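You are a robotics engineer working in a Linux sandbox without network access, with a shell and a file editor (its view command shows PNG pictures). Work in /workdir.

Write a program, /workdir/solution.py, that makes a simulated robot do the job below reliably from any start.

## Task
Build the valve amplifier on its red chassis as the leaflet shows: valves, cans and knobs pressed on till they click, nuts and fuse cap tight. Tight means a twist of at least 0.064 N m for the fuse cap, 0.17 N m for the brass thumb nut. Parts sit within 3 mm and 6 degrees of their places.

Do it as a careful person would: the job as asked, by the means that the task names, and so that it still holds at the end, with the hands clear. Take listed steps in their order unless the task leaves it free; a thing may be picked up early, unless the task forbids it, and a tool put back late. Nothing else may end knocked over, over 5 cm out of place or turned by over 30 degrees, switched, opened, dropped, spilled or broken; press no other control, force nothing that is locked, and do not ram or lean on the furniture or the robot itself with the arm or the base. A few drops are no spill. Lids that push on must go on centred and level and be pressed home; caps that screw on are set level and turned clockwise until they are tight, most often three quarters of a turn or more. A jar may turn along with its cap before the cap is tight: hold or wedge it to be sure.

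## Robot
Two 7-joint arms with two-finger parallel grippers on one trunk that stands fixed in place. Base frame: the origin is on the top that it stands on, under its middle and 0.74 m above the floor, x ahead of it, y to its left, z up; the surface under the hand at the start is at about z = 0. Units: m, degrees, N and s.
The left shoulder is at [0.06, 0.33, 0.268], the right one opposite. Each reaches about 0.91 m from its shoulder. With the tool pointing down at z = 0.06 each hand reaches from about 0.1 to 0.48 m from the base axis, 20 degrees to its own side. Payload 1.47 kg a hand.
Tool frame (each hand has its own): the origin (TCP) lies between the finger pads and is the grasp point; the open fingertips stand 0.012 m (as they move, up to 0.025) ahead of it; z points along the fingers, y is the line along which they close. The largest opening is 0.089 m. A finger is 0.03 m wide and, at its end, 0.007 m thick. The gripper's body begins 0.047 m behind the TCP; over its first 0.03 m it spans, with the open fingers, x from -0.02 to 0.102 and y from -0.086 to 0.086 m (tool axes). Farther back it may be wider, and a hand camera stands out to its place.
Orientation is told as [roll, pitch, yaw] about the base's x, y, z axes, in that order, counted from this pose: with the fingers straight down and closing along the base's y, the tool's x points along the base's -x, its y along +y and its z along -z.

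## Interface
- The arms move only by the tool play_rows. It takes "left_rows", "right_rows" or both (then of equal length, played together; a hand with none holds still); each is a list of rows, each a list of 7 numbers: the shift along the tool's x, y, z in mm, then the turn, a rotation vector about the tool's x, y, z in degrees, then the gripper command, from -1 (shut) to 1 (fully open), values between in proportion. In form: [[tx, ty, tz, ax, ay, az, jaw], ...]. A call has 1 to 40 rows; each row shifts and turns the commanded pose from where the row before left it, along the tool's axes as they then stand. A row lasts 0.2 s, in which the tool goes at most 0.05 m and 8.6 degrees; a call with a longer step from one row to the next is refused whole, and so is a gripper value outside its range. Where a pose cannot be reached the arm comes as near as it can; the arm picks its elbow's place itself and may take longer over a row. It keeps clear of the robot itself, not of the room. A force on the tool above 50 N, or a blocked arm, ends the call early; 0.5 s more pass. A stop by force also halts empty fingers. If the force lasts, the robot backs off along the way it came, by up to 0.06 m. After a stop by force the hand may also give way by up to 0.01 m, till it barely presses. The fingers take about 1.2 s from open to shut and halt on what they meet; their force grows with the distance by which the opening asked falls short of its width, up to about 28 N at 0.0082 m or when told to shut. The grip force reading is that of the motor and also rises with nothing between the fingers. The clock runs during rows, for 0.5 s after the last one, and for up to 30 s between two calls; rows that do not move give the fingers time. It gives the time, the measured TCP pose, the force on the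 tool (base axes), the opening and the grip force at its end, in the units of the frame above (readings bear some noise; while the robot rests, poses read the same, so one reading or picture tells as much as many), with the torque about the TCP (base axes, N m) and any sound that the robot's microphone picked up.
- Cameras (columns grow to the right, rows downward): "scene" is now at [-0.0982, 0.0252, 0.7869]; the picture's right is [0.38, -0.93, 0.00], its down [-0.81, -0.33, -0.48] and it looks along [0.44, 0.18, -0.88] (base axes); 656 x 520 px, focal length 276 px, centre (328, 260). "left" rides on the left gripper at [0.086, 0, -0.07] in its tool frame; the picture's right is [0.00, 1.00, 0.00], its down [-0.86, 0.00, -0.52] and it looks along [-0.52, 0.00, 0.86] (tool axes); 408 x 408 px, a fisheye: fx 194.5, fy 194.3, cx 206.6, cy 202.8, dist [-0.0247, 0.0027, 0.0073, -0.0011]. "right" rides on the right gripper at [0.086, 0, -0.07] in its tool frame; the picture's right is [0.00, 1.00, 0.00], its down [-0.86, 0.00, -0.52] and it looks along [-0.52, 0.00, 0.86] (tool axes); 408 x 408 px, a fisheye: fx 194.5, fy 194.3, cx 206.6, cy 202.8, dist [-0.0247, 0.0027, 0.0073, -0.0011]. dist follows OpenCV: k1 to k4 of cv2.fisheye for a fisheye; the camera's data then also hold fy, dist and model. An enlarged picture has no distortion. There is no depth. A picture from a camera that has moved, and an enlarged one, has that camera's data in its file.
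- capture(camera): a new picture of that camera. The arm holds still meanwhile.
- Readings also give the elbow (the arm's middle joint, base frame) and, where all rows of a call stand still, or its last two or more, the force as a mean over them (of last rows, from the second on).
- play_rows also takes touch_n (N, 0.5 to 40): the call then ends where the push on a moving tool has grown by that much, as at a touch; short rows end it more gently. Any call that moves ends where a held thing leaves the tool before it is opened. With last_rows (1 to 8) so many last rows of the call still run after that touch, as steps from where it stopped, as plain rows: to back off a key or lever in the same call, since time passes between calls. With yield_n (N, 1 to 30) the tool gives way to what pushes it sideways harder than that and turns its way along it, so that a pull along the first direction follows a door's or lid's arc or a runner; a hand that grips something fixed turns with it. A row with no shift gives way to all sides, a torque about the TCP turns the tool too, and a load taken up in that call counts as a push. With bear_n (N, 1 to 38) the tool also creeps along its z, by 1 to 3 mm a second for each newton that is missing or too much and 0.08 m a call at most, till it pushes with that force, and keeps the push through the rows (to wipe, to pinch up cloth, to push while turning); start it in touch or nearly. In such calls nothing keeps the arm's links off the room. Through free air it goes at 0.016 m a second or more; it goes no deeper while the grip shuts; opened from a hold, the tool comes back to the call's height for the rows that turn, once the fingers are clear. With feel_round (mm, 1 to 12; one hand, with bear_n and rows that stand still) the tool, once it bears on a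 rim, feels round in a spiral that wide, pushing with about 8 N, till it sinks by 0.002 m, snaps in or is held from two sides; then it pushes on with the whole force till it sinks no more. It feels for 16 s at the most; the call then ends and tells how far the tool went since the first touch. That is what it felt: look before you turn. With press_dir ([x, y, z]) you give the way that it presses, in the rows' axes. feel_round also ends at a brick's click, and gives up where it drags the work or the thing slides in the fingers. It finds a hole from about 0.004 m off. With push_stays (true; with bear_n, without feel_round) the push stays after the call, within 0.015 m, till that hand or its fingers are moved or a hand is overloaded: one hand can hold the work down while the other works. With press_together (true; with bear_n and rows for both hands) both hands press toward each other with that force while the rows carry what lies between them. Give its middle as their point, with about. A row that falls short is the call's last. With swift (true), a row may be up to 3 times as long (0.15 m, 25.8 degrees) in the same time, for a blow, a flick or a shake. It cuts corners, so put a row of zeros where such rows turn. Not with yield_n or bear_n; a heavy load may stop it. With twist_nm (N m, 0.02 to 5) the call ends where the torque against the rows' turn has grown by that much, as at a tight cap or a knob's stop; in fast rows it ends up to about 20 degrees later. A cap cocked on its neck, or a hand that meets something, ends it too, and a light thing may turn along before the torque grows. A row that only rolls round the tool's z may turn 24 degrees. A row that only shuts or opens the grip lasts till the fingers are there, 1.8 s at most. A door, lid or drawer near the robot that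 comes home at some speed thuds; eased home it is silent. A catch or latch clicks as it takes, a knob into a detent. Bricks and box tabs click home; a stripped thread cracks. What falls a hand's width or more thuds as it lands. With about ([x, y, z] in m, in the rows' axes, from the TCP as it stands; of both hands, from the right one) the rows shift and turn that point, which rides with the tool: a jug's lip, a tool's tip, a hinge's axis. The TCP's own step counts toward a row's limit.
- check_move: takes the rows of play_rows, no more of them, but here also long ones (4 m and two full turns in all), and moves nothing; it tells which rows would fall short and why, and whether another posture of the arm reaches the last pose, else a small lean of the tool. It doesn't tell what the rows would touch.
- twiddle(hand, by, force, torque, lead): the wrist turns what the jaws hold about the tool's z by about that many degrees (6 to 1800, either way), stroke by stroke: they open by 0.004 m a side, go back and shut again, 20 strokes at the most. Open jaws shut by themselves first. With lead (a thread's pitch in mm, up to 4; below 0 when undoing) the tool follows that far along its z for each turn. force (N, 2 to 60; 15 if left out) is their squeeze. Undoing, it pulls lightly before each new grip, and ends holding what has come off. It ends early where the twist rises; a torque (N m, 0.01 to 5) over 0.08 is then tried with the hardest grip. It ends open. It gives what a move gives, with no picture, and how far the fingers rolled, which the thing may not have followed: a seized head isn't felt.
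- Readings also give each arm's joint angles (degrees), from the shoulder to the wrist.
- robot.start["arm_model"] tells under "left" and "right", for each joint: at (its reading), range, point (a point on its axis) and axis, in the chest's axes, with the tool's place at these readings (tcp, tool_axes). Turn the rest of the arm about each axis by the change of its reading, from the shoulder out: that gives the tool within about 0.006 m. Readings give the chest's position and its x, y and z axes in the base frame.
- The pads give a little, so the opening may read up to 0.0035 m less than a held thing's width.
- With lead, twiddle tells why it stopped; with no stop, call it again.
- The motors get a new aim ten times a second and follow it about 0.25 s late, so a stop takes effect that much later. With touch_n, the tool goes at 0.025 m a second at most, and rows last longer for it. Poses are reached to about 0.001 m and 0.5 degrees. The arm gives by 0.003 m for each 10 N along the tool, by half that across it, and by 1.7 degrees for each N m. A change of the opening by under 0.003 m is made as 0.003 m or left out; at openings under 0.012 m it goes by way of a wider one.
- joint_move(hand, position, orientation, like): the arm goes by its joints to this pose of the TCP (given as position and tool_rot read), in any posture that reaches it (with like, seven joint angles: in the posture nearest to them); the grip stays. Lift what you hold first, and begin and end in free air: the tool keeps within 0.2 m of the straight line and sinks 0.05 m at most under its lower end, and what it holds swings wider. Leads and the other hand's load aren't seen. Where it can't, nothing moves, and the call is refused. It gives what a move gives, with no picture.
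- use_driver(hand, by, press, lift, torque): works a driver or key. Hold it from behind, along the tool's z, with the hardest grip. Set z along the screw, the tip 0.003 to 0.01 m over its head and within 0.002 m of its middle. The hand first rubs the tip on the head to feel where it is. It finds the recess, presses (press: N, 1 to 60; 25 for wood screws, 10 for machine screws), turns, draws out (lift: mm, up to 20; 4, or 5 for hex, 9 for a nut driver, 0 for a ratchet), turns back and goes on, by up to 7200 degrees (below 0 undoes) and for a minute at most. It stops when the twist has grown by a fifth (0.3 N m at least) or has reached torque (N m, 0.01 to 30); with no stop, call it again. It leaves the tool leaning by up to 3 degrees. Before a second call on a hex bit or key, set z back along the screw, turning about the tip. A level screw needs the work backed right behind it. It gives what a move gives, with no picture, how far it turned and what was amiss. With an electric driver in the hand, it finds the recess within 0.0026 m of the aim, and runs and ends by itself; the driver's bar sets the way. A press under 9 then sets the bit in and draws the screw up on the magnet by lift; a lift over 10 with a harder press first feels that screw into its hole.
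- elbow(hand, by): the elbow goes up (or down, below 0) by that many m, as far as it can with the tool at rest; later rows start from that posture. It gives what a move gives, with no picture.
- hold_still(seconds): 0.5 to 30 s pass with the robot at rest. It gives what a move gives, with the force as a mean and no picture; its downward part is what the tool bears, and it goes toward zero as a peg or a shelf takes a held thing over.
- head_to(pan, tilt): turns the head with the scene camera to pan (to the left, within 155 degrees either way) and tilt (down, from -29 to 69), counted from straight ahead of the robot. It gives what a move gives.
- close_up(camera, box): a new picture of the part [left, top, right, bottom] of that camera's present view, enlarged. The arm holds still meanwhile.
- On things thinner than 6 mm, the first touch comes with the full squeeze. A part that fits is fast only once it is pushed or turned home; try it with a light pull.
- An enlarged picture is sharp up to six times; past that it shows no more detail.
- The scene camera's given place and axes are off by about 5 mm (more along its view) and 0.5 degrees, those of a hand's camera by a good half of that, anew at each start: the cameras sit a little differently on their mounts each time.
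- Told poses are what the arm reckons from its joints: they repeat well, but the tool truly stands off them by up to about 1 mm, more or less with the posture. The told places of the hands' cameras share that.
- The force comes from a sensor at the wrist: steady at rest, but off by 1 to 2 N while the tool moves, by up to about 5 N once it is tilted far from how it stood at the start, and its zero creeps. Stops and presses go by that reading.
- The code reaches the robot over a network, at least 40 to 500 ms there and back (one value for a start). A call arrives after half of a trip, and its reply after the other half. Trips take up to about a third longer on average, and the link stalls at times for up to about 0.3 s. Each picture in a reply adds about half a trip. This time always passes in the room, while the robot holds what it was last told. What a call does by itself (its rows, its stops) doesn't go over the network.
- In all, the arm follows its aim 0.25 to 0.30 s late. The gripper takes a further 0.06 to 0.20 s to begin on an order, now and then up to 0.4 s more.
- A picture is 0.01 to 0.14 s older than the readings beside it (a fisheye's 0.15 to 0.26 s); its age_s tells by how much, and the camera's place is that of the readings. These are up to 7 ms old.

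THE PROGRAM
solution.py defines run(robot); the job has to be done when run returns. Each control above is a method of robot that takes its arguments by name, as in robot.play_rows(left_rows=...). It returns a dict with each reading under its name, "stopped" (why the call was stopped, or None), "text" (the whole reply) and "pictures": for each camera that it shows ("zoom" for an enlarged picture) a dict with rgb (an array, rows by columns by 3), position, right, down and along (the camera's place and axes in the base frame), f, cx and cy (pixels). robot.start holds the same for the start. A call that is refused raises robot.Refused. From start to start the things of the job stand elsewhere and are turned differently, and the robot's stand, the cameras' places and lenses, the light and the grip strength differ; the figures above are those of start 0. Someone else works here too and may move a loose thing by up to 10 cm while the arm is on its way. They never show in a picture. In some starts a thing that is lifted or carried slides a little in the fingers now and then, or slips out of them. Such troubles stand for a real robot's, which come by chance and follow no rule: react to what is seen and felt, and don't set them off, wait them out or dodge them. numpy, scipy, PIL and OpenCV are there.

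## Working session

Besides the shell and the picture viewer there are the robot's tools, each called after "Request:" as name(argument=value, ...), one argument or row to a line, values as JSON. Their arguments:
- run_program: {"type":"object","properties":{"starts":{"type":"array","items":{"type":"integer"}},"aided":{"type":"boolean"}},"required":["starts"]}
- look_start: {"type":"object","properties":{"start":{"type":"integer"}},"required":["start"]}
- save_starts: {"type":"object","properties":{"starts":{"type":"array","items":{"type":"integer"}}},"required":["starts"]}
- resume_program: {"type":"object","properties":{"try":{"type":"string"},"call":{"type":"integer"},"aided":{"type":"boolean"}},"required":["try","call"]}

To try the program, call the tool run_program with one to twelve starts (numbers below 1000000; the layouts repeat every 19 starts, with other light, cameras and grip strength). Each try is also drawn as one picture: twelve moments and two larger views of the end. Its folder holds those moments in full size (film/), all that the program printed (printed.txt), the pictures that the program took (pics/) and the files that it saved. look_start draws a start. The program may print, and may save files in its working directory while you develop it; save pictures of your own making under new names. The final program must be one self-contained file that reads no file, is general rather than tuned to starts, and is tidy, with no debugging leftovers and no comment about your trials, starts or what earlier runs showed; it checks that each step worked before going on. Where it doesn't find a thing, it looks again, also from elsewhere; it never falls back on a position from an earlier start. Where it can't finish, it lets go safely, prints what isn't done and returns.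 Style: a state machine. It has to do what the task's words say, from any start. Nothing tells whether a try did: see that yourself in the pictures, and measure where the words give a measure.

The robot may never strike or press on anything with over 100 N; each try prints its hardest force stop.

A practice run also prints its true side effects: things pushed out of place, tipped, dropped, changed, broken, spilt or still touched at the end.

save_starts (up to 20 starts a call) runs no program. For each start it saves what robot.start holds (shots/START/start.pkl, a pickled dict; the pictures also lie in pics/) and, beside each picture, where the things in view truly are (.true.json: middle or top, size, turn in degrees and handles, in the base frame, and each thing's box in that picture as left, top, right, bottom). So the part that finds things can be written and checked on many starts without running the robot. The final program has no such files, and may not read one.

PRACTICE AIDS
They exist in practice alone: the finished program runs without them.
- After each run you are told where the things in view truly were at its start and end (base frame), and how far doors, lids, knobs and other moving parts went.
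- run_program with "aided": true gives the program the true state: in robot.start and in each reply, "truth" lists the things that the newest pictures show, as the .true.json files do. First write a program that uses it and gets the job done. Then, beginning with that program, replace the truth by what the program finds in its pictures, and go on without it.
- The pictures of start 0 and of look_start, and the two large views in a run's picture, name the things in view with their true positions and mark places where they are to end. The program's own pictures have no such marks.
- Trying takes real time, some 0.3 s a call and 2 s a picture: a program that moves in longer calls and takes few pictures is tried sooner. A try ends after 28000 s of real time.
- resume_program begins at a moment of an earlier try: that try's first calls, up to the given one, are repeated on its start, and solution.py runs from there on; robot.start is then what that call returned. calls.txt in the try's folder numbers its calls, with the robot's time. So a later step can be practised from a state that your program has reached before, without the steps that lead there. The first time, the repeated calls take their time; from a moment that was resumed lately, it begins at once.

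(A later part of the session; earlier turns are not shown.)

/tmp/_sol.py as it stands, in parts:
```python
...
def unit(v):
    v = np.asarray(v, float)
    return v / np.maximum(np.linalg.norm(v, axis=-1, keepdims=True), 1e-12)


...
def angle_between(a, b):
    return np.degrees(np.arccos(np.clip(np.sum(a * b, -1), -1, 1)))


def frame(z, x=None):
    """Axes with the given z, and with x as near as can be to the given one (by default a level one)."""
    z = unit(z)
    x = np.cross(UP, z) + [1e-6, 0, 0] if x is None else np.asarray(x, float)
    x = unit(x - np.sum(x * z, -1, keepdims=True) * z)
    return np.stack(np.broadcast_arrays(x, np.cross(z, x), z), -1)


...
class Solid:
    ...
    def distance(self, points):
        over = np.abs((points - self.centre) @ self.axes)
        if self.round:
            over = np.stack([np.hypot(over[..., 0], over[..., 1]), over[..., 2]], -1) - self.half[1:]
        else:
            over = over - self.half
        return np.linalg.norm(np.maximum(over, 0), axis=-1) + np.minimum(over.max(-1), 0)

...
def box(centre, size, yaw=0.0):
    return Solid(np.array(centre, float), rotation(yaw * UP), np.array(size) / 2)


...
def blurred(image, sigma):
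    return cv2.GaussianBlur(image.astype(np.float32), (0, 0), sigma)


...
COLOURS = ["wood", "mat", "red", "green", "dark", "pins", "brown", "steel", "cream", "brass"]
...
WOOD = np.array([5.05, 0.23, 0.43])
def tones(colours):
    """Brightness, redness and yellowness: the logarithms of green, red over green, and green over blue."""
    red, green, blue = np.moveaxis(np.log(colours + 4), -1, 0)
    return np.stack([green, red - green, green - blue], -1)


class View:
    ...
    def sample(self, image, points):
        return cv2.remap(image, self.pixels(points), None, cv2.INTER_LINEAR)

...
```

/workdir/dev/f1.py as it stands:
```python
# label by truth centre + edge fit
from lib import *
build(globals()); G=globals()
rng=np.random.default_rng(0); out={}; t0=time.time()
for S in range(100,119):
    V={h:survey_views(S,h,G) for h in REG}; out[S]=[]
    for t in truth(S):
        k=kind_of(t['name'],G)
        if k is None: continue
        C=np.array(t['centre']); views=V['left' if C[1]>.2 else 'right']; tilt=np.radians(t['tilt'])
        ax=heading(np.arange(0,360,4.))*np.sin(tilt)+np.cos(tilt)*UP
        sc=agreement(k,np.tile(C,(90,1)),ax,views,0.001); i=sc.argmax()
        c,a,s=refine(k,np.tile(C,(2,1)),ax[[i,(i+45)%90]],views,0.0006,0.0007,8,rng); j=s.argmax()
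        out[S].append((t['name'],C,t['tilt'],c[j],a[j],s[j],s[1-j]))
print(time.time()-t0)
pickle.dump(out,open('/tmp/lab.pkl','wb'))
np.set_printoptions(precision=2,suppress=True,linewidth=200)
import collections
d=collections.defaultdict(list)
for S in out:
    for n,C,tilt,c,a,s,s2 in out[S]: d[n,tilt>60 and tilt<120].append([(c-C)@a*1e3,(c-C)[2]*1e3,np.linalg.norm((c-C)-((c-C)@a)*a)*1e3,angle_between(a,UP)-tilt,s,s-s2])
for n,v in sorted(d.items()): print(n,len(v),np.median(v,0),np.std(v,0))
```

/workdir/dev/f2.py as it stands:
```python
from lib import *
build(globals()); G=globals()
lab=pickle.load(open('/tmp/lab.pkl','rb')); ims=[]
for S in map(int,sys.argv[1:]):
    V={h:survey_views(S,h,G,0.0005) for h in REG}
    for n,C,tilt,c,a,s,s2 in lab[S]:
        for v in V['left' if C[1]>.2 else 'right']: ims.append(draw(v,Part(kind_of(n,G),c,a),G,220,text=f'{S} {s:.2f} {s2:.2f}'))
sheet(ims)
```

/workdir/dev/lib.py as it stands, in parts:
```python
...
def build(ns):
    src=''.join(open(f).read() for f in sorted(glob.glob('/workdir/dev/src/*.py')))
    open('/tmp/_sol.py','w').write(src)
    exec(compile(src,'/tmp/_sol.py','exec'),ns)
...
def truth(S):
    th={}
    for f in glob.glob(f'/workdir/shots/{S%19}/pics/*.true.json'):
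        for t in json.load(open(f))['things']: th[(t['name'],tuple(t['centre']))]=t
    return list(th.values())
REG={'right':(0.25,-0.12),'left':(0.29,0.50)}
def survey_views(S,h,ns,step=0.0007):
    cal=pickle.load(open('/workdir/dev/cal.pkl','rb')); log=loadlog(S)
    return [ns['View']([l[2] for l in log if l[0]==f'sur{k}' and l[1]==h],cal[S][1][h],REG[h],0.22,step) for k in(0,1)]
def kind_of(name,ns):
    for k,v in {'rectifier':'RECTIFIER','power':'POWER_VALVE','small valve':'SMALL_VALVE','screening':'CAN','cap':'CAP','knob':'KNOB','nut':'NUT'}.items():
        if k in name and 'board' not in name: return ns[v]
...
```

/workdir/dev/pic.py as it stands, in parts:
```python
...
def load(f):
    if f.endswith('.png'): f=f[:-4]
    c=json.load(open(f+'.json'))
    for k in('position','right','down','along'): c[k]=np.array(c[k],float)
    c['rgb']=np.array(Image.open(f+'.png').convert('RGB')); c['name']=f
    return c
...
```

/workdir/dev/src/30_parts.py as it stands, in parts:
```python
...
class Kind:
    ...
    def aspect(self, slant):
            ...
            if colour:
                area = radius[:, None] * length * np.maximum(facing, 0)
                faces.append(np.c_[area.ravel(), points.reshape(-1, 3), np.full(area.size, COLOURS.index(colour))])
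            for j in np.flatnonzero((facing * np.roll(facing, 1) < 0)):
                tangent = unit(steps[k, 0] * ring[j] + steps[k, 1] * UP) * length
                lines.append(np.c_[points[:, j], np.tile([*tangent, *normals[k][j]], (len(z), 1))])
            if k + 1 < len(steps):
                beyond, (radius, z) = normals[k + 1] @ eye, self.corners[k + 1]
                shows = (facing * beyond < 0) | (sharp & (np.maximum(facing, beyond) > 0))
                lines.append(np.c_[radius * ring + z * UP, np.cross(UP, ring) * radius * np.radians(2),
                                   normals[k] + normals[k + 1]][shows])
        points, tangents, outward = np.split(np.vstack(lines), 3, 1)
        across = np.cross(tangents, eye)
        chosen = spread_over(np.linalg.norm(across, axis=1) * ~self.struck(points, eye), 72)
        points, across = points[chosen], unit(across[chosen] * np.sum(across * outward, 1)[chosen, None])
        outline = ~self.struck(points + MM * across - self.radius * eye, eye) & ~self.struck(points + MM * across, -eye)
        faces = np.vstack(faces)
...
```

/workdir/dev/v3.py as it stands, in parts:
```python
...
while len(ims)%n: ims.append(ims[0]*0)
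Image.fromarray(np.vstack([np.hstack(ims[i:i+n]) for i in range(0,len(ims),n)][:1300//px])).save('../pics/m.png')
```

View /workdir/pics/m.png

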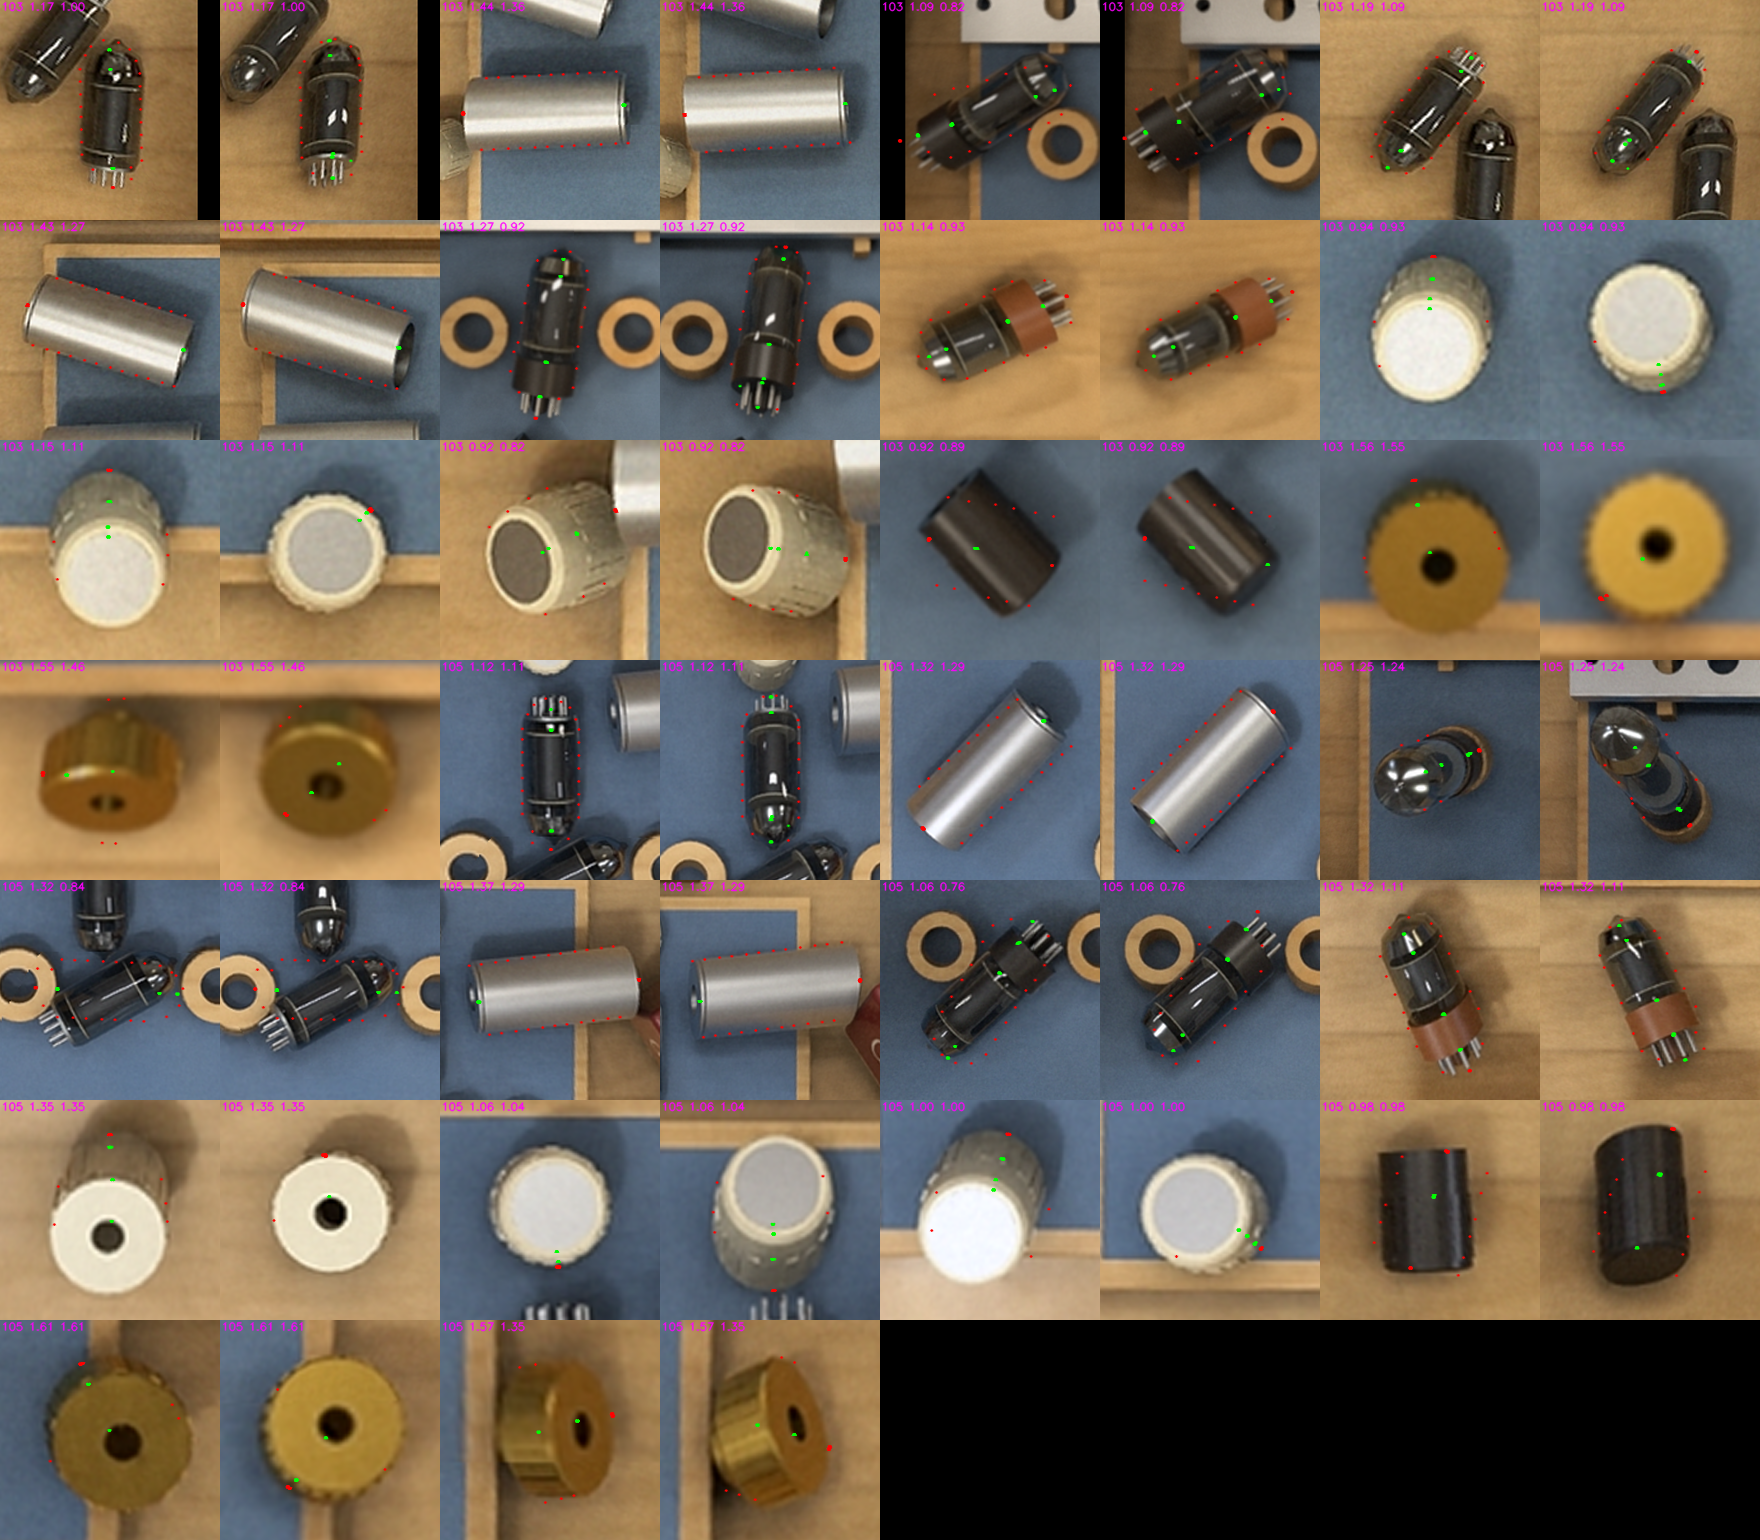

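```bash
cd /workdir/dev && sed -i 's/(sharp & (np.maximum/(bool(sharp) \& (np.maximum/' src/30_parts.py && python3 f1.py && python3 f2.py 103 105
```

```text
18.533663272857666
('brass thumb nut', False) 33 [-0.64 -0.51  1.17  3.16  1.65  0.  ] [0.99 0.95 0.68 2.1  0.14 0.17]
('brass thumb nut', True) 5 [ 0.41 -0.29  1.23 -0.4   1.49  0.23] [0.8  0.93 0.47 0.7  0.09 0.08]
('cream knob', False) 55 [0.29 0.12 0.99 1.93 1.01 0.  ] [1.34 1.38 0.5  2.75 0.11 0.12]
('cream knob', True) 2 [ 1.53  0.38  0.71 -8.41  0.98  0.11] [0.27 0.55 0.09 1.51 0.01 0.04]
('fuse cap', False) 3 [-1.86 -1.86  1.1   0.33  1.13  0.  ] [0.33 0.33 0.44 0.16 0.04 0.  ]
('fuse cap', True) 16 [-0.41 -0.83  1.15 -0.49  1.36  0.05] [0.98 0.93 0.56 2.2  0.08 0.03]
('power valve', False) 18 [-0.44 -0.44  0.89  0.58  1.1   0.  ] [1.06 1.06 0.43 0.69 0.09 0.  ]
('power valve', True) 20 [-0.82 -0.6   1.11 -1.33  1.    0.17] [0.84 1.04 0.51 0.81 0.07 0.09]
('rectifier valve', False) 1 [-1.04 -1.01  0.95  4.12  1.09  0.01] [0. 0. 0. 0. 0. 0.]
('rectifier valve', True) 18 [-0.54 -1.18  1.55 -1.16  1.09  0.28] [0.74 0.89 0.64 0.57 0.1  0.05]
('screening can', True) 38 [ 0.18 -0.69  1.5  -0.06  0.97  0.03] [0.84 1.42 0.63 1.35 0.1  0.09]
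('small valve', True) 38 [ 0.28 -0.89  1.18  0.72  0.97  0.14] [0.81 1.16 0.83 1.17 0.07 0.05]
```

View /workdir/pics/m.png

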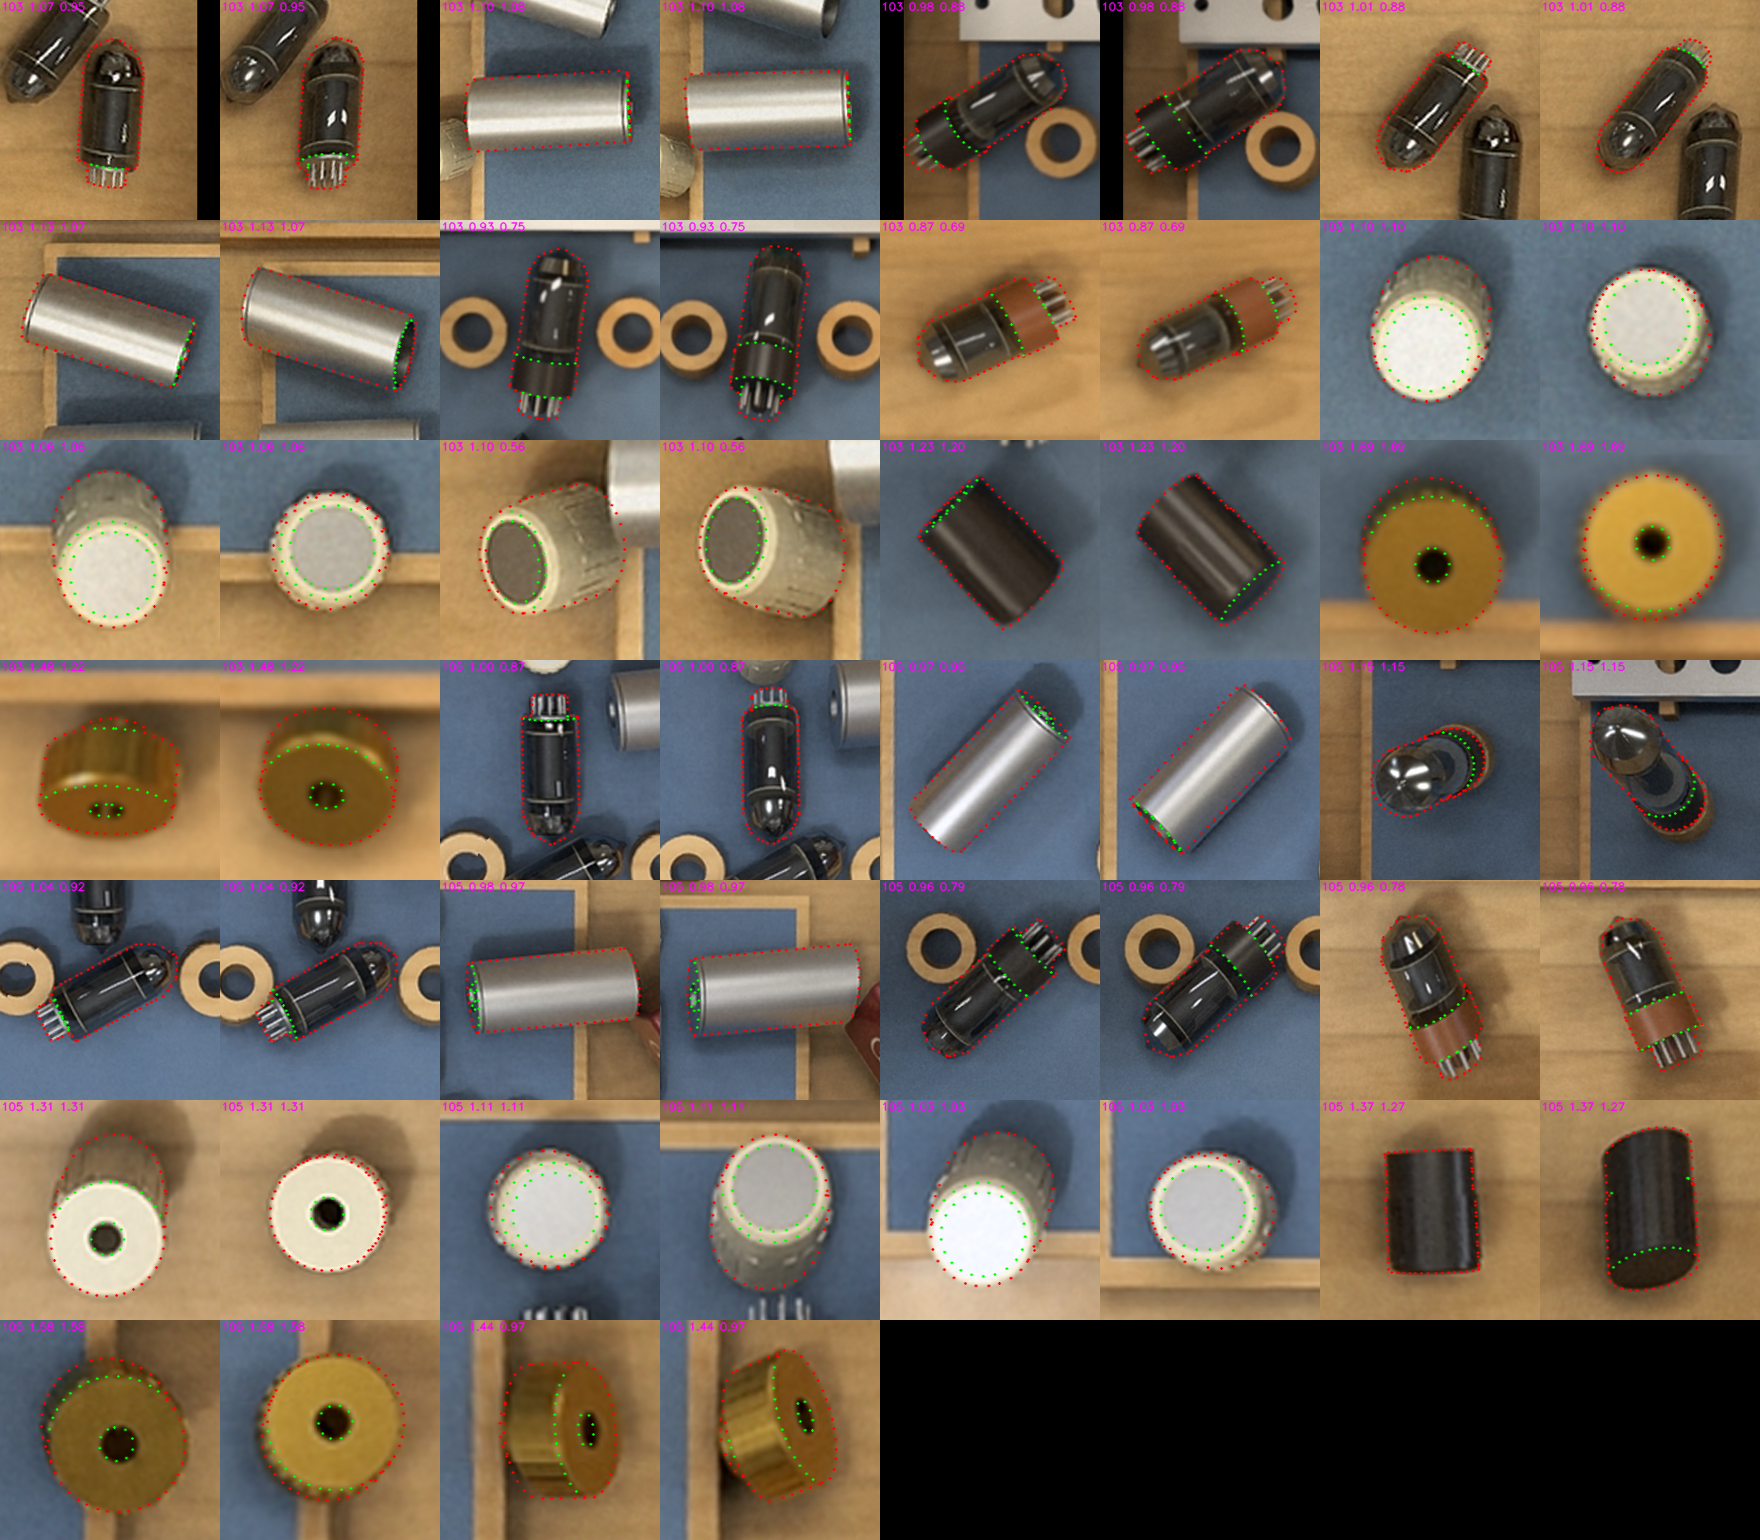

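```bash
cd /workdir/dev && cat > s2.py <<'E'
from lib import *
build(globals()); G=globals()
import collections
np.set_printoptions(precision=2,suppress=True,linewidth=200)
lab=pickle.load(open('/tmp/lab.pkl','rb')); D=collections.defaultdict(list); rng=np.random.default_rng(0); E=[]
for S in lab:
    V={h:survey_views(S,h,G) for h in REG}; T={}
    for h in V:
        for v in V[h]:
            t=tones(blurred(v.colours,0.0008/v.step)); w=(v.seen>0)&(np.abs(t-WOOD)<[.7,.15,.17]).all(-1)
            t=t-np.median(t[w],0); T[v]=t
            pts=np.c_[REG[h]+rng.uniform(-.21,.21,(3000,2)),np.zeros(3000)]
            cs=np.array([l[3] for l in lab[S]]); ch=[t_ for t_ in truth(S) if 'chassis' in t_['name']][0]
            far=(np.linalg.norm(pts[:,None,:2]-cs[:,:2],axis=-1).min(1)>0.03)&(box(ch['centre'],[.3,.2,.4],ch['yaw']).distance(pts)>0.02)&(pts[:,0]<.41)&(pts[:,0]>.13)
            x=v.sample(t,pts[far][None])[0]; D['bg'].append(x)
    for n,C,tilt,c,a,s,s2 in lab[S]:
        k=kind_of(n,G)
        for v in V['left' if C[1]>.2 else 'right']:
            tw=unit(v.eye-c); F=frame(a,tw+1e-6); A=[col[int(angle_between(a,tw)/4.001)] for col in k.aspects]
            x=v.sample(T[v],(A[3]@F.T+c)[None])[0]
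            for j in set(A[4]): D[k.name,COLOURS[j]].append(x[A[4]==j])
    for h in('left','right'):
        e=np.array([l[3]-l[1] for l in lab[S] if (l[1][1]>.2)==(h=='left')])*1e3; E.append(np.r_[np.median(e,0),e.std(0)])
print(np.mean(E,0),np.std(E,0))
D={k:np.vstack(v) for k,v in D.items()}; pickle.dump(D,open('/tmp/col.pkl','wb'))
im=np.zeros((600*2,450*4,3),np.uint8); ims=[]
for k,x in D.items():
    print(k,len(x),np.percentile(x,[5,25,50,75,95],axis=0).T.tolist().__repr__() if 0 else np.percentile(x,[5,25,50,75,95],axis=0).T.ravel())
    im=np.full((300,600,3),40,np.uint8)
    for (px,py,ox) in((x[:,2]*130+150,150-x[:,1]*200,0),(x[:,2]*130+150,60-x[:,0]*90,300)):
        H=np.histogram2d(py,px,[np.arange(301)]*2)[0]; im[:,ox:ox+300]=np.clip(40+70*np.log1p(H*4000/len(x)*4),0,255)[...,None]
    im[150,:300]=im[:,150]=im[:,450]=im[60,300:]=(255,0,0); cv2.putText(im,str(k),(2,12),0,.45,(255,255,0)); ims.append(im)
from PIL import Image
while len(ims)%3: ims.append(ims[0]*0)
Image.fromarray(np.vstack([np.hstack(ims[i:i+3]) for i in range(0,len(ims),3)])).save('../pics/m.png')
E
python3 s2.py
```

```text
[-0.11 -0.11 -0.41  0.44  0.51  0.76] [0.68 0.76 1.1  0.14 0.19 0.25]
bg 115946 [-0.57 -0.22 -0.02  0.08  0.2  -0.41 -0.37 -0.03 -0.    0.02 -0.58 -0.53 -0.05  0.    0.05]
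('small valve', 'dark') 3248 [-1.37 -1.12 -0.92 -0.73 -0.43 -0.39 -0.24 -0.19 -0.12  0.01 -0.54 -0.41 -0.35 -0.24  0.01]
('small valve', 'pins') 400 [-0.68 -0.46 -0.31 -0.18  0.01 -0.31 -0.24 -0.21 -0.15 -0.05 -0.49 -0.42 -0.38 -0.3  -0.12]
('screening can', 'steel') 3648 [-0.57 -0.42 -0.27  0.14  0.35 -0.23 -0.2  -0.17 -0.12 -0.04 -0.42 -0.37 -0.33 -0.28 -0.15]
('power valve', 'dark') 3419 [-1.61 -1.2  -0.93 -0.72 -0.43 -0.36 -0.24 -0.19 -0.13 -0.02 -0.54 -0.43 -0.36 -0.28 -0.07]
('power valve', 'pins') 229 [-1.77 -1.13 -0.68 -0.36 -0.07 -0.34 -0.25 -0.21 -0.16 -0.03 -0.53 -0.45 -0.39 -0.34 -0.2 ]
('rectifier', 'dark') 1055 [-1.47 -1.14 -0.91 -0.72 -0.45 -0.39 -0.23 -0.18 -0.1   0.03 -0.55 -0.41 -0.32 -0.21  0.03]
('rectifier', 'pins') 247 [-1.15 -0.77 -0.54 -0.31 -0.05 -0.31 -0.19 -0.07  0.06  0.18 -0.53 -0.39 -0.28 -0.15  0.03]
('rectifier', 'brown') 522 [-1.03 -0.8  -0.66 -0.52 -0.33  0.01  0.15  0.21  0.26  0.29 -0.27 -0.1   0.    0.1   0.2 ]
('knob', 'cream') 3474 [-0.47 -0.18  0.07  0.24  0.35 -0.22 -0.18 -0.16 -0.13 -0.06 -0.35 -0.29 -0.24 -0.2  -0.1 ]
('knob', 'steel') 1965 [-0.02  0.17  0.24  0.33  0.41 -0.23 -0.21 -0.19 -0.18 -0.15 -0.4  -0.38 -0.36 -0.33 -0.27]
('fuse cap', 'dark') 1824 [-1.55 -1.27 -1.03 -0.8  -0.52 -0.37 -0.18 -0.15 -0.11  0.   -0.56 -0.38 -0.33 -0.28 -0.05]
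('thumb nut', 'brass') 3469 [-0.78 -0.47 -0.21  0.02  0.36 -0.19 -0.03  0.02  0.07  0.18 -0.02  0.3   0.44  0.52  0.71]
('thumb nut', 'dark') 179 [-2.19 -1.68 -1.28 -0.86 -0.53 -0.04  0.04  0.1   0.21  0.33  0.15  0.38  0.52  0.69  0.96]
('knob', 'dark') 33 [-1.26 -0.75 -0.63 -0.28 -0.02 -0.18 -0.15 -0.12 -0.08 -0.01 -0.28 -0.23 -0.12 -0.06  0.1 ]
```

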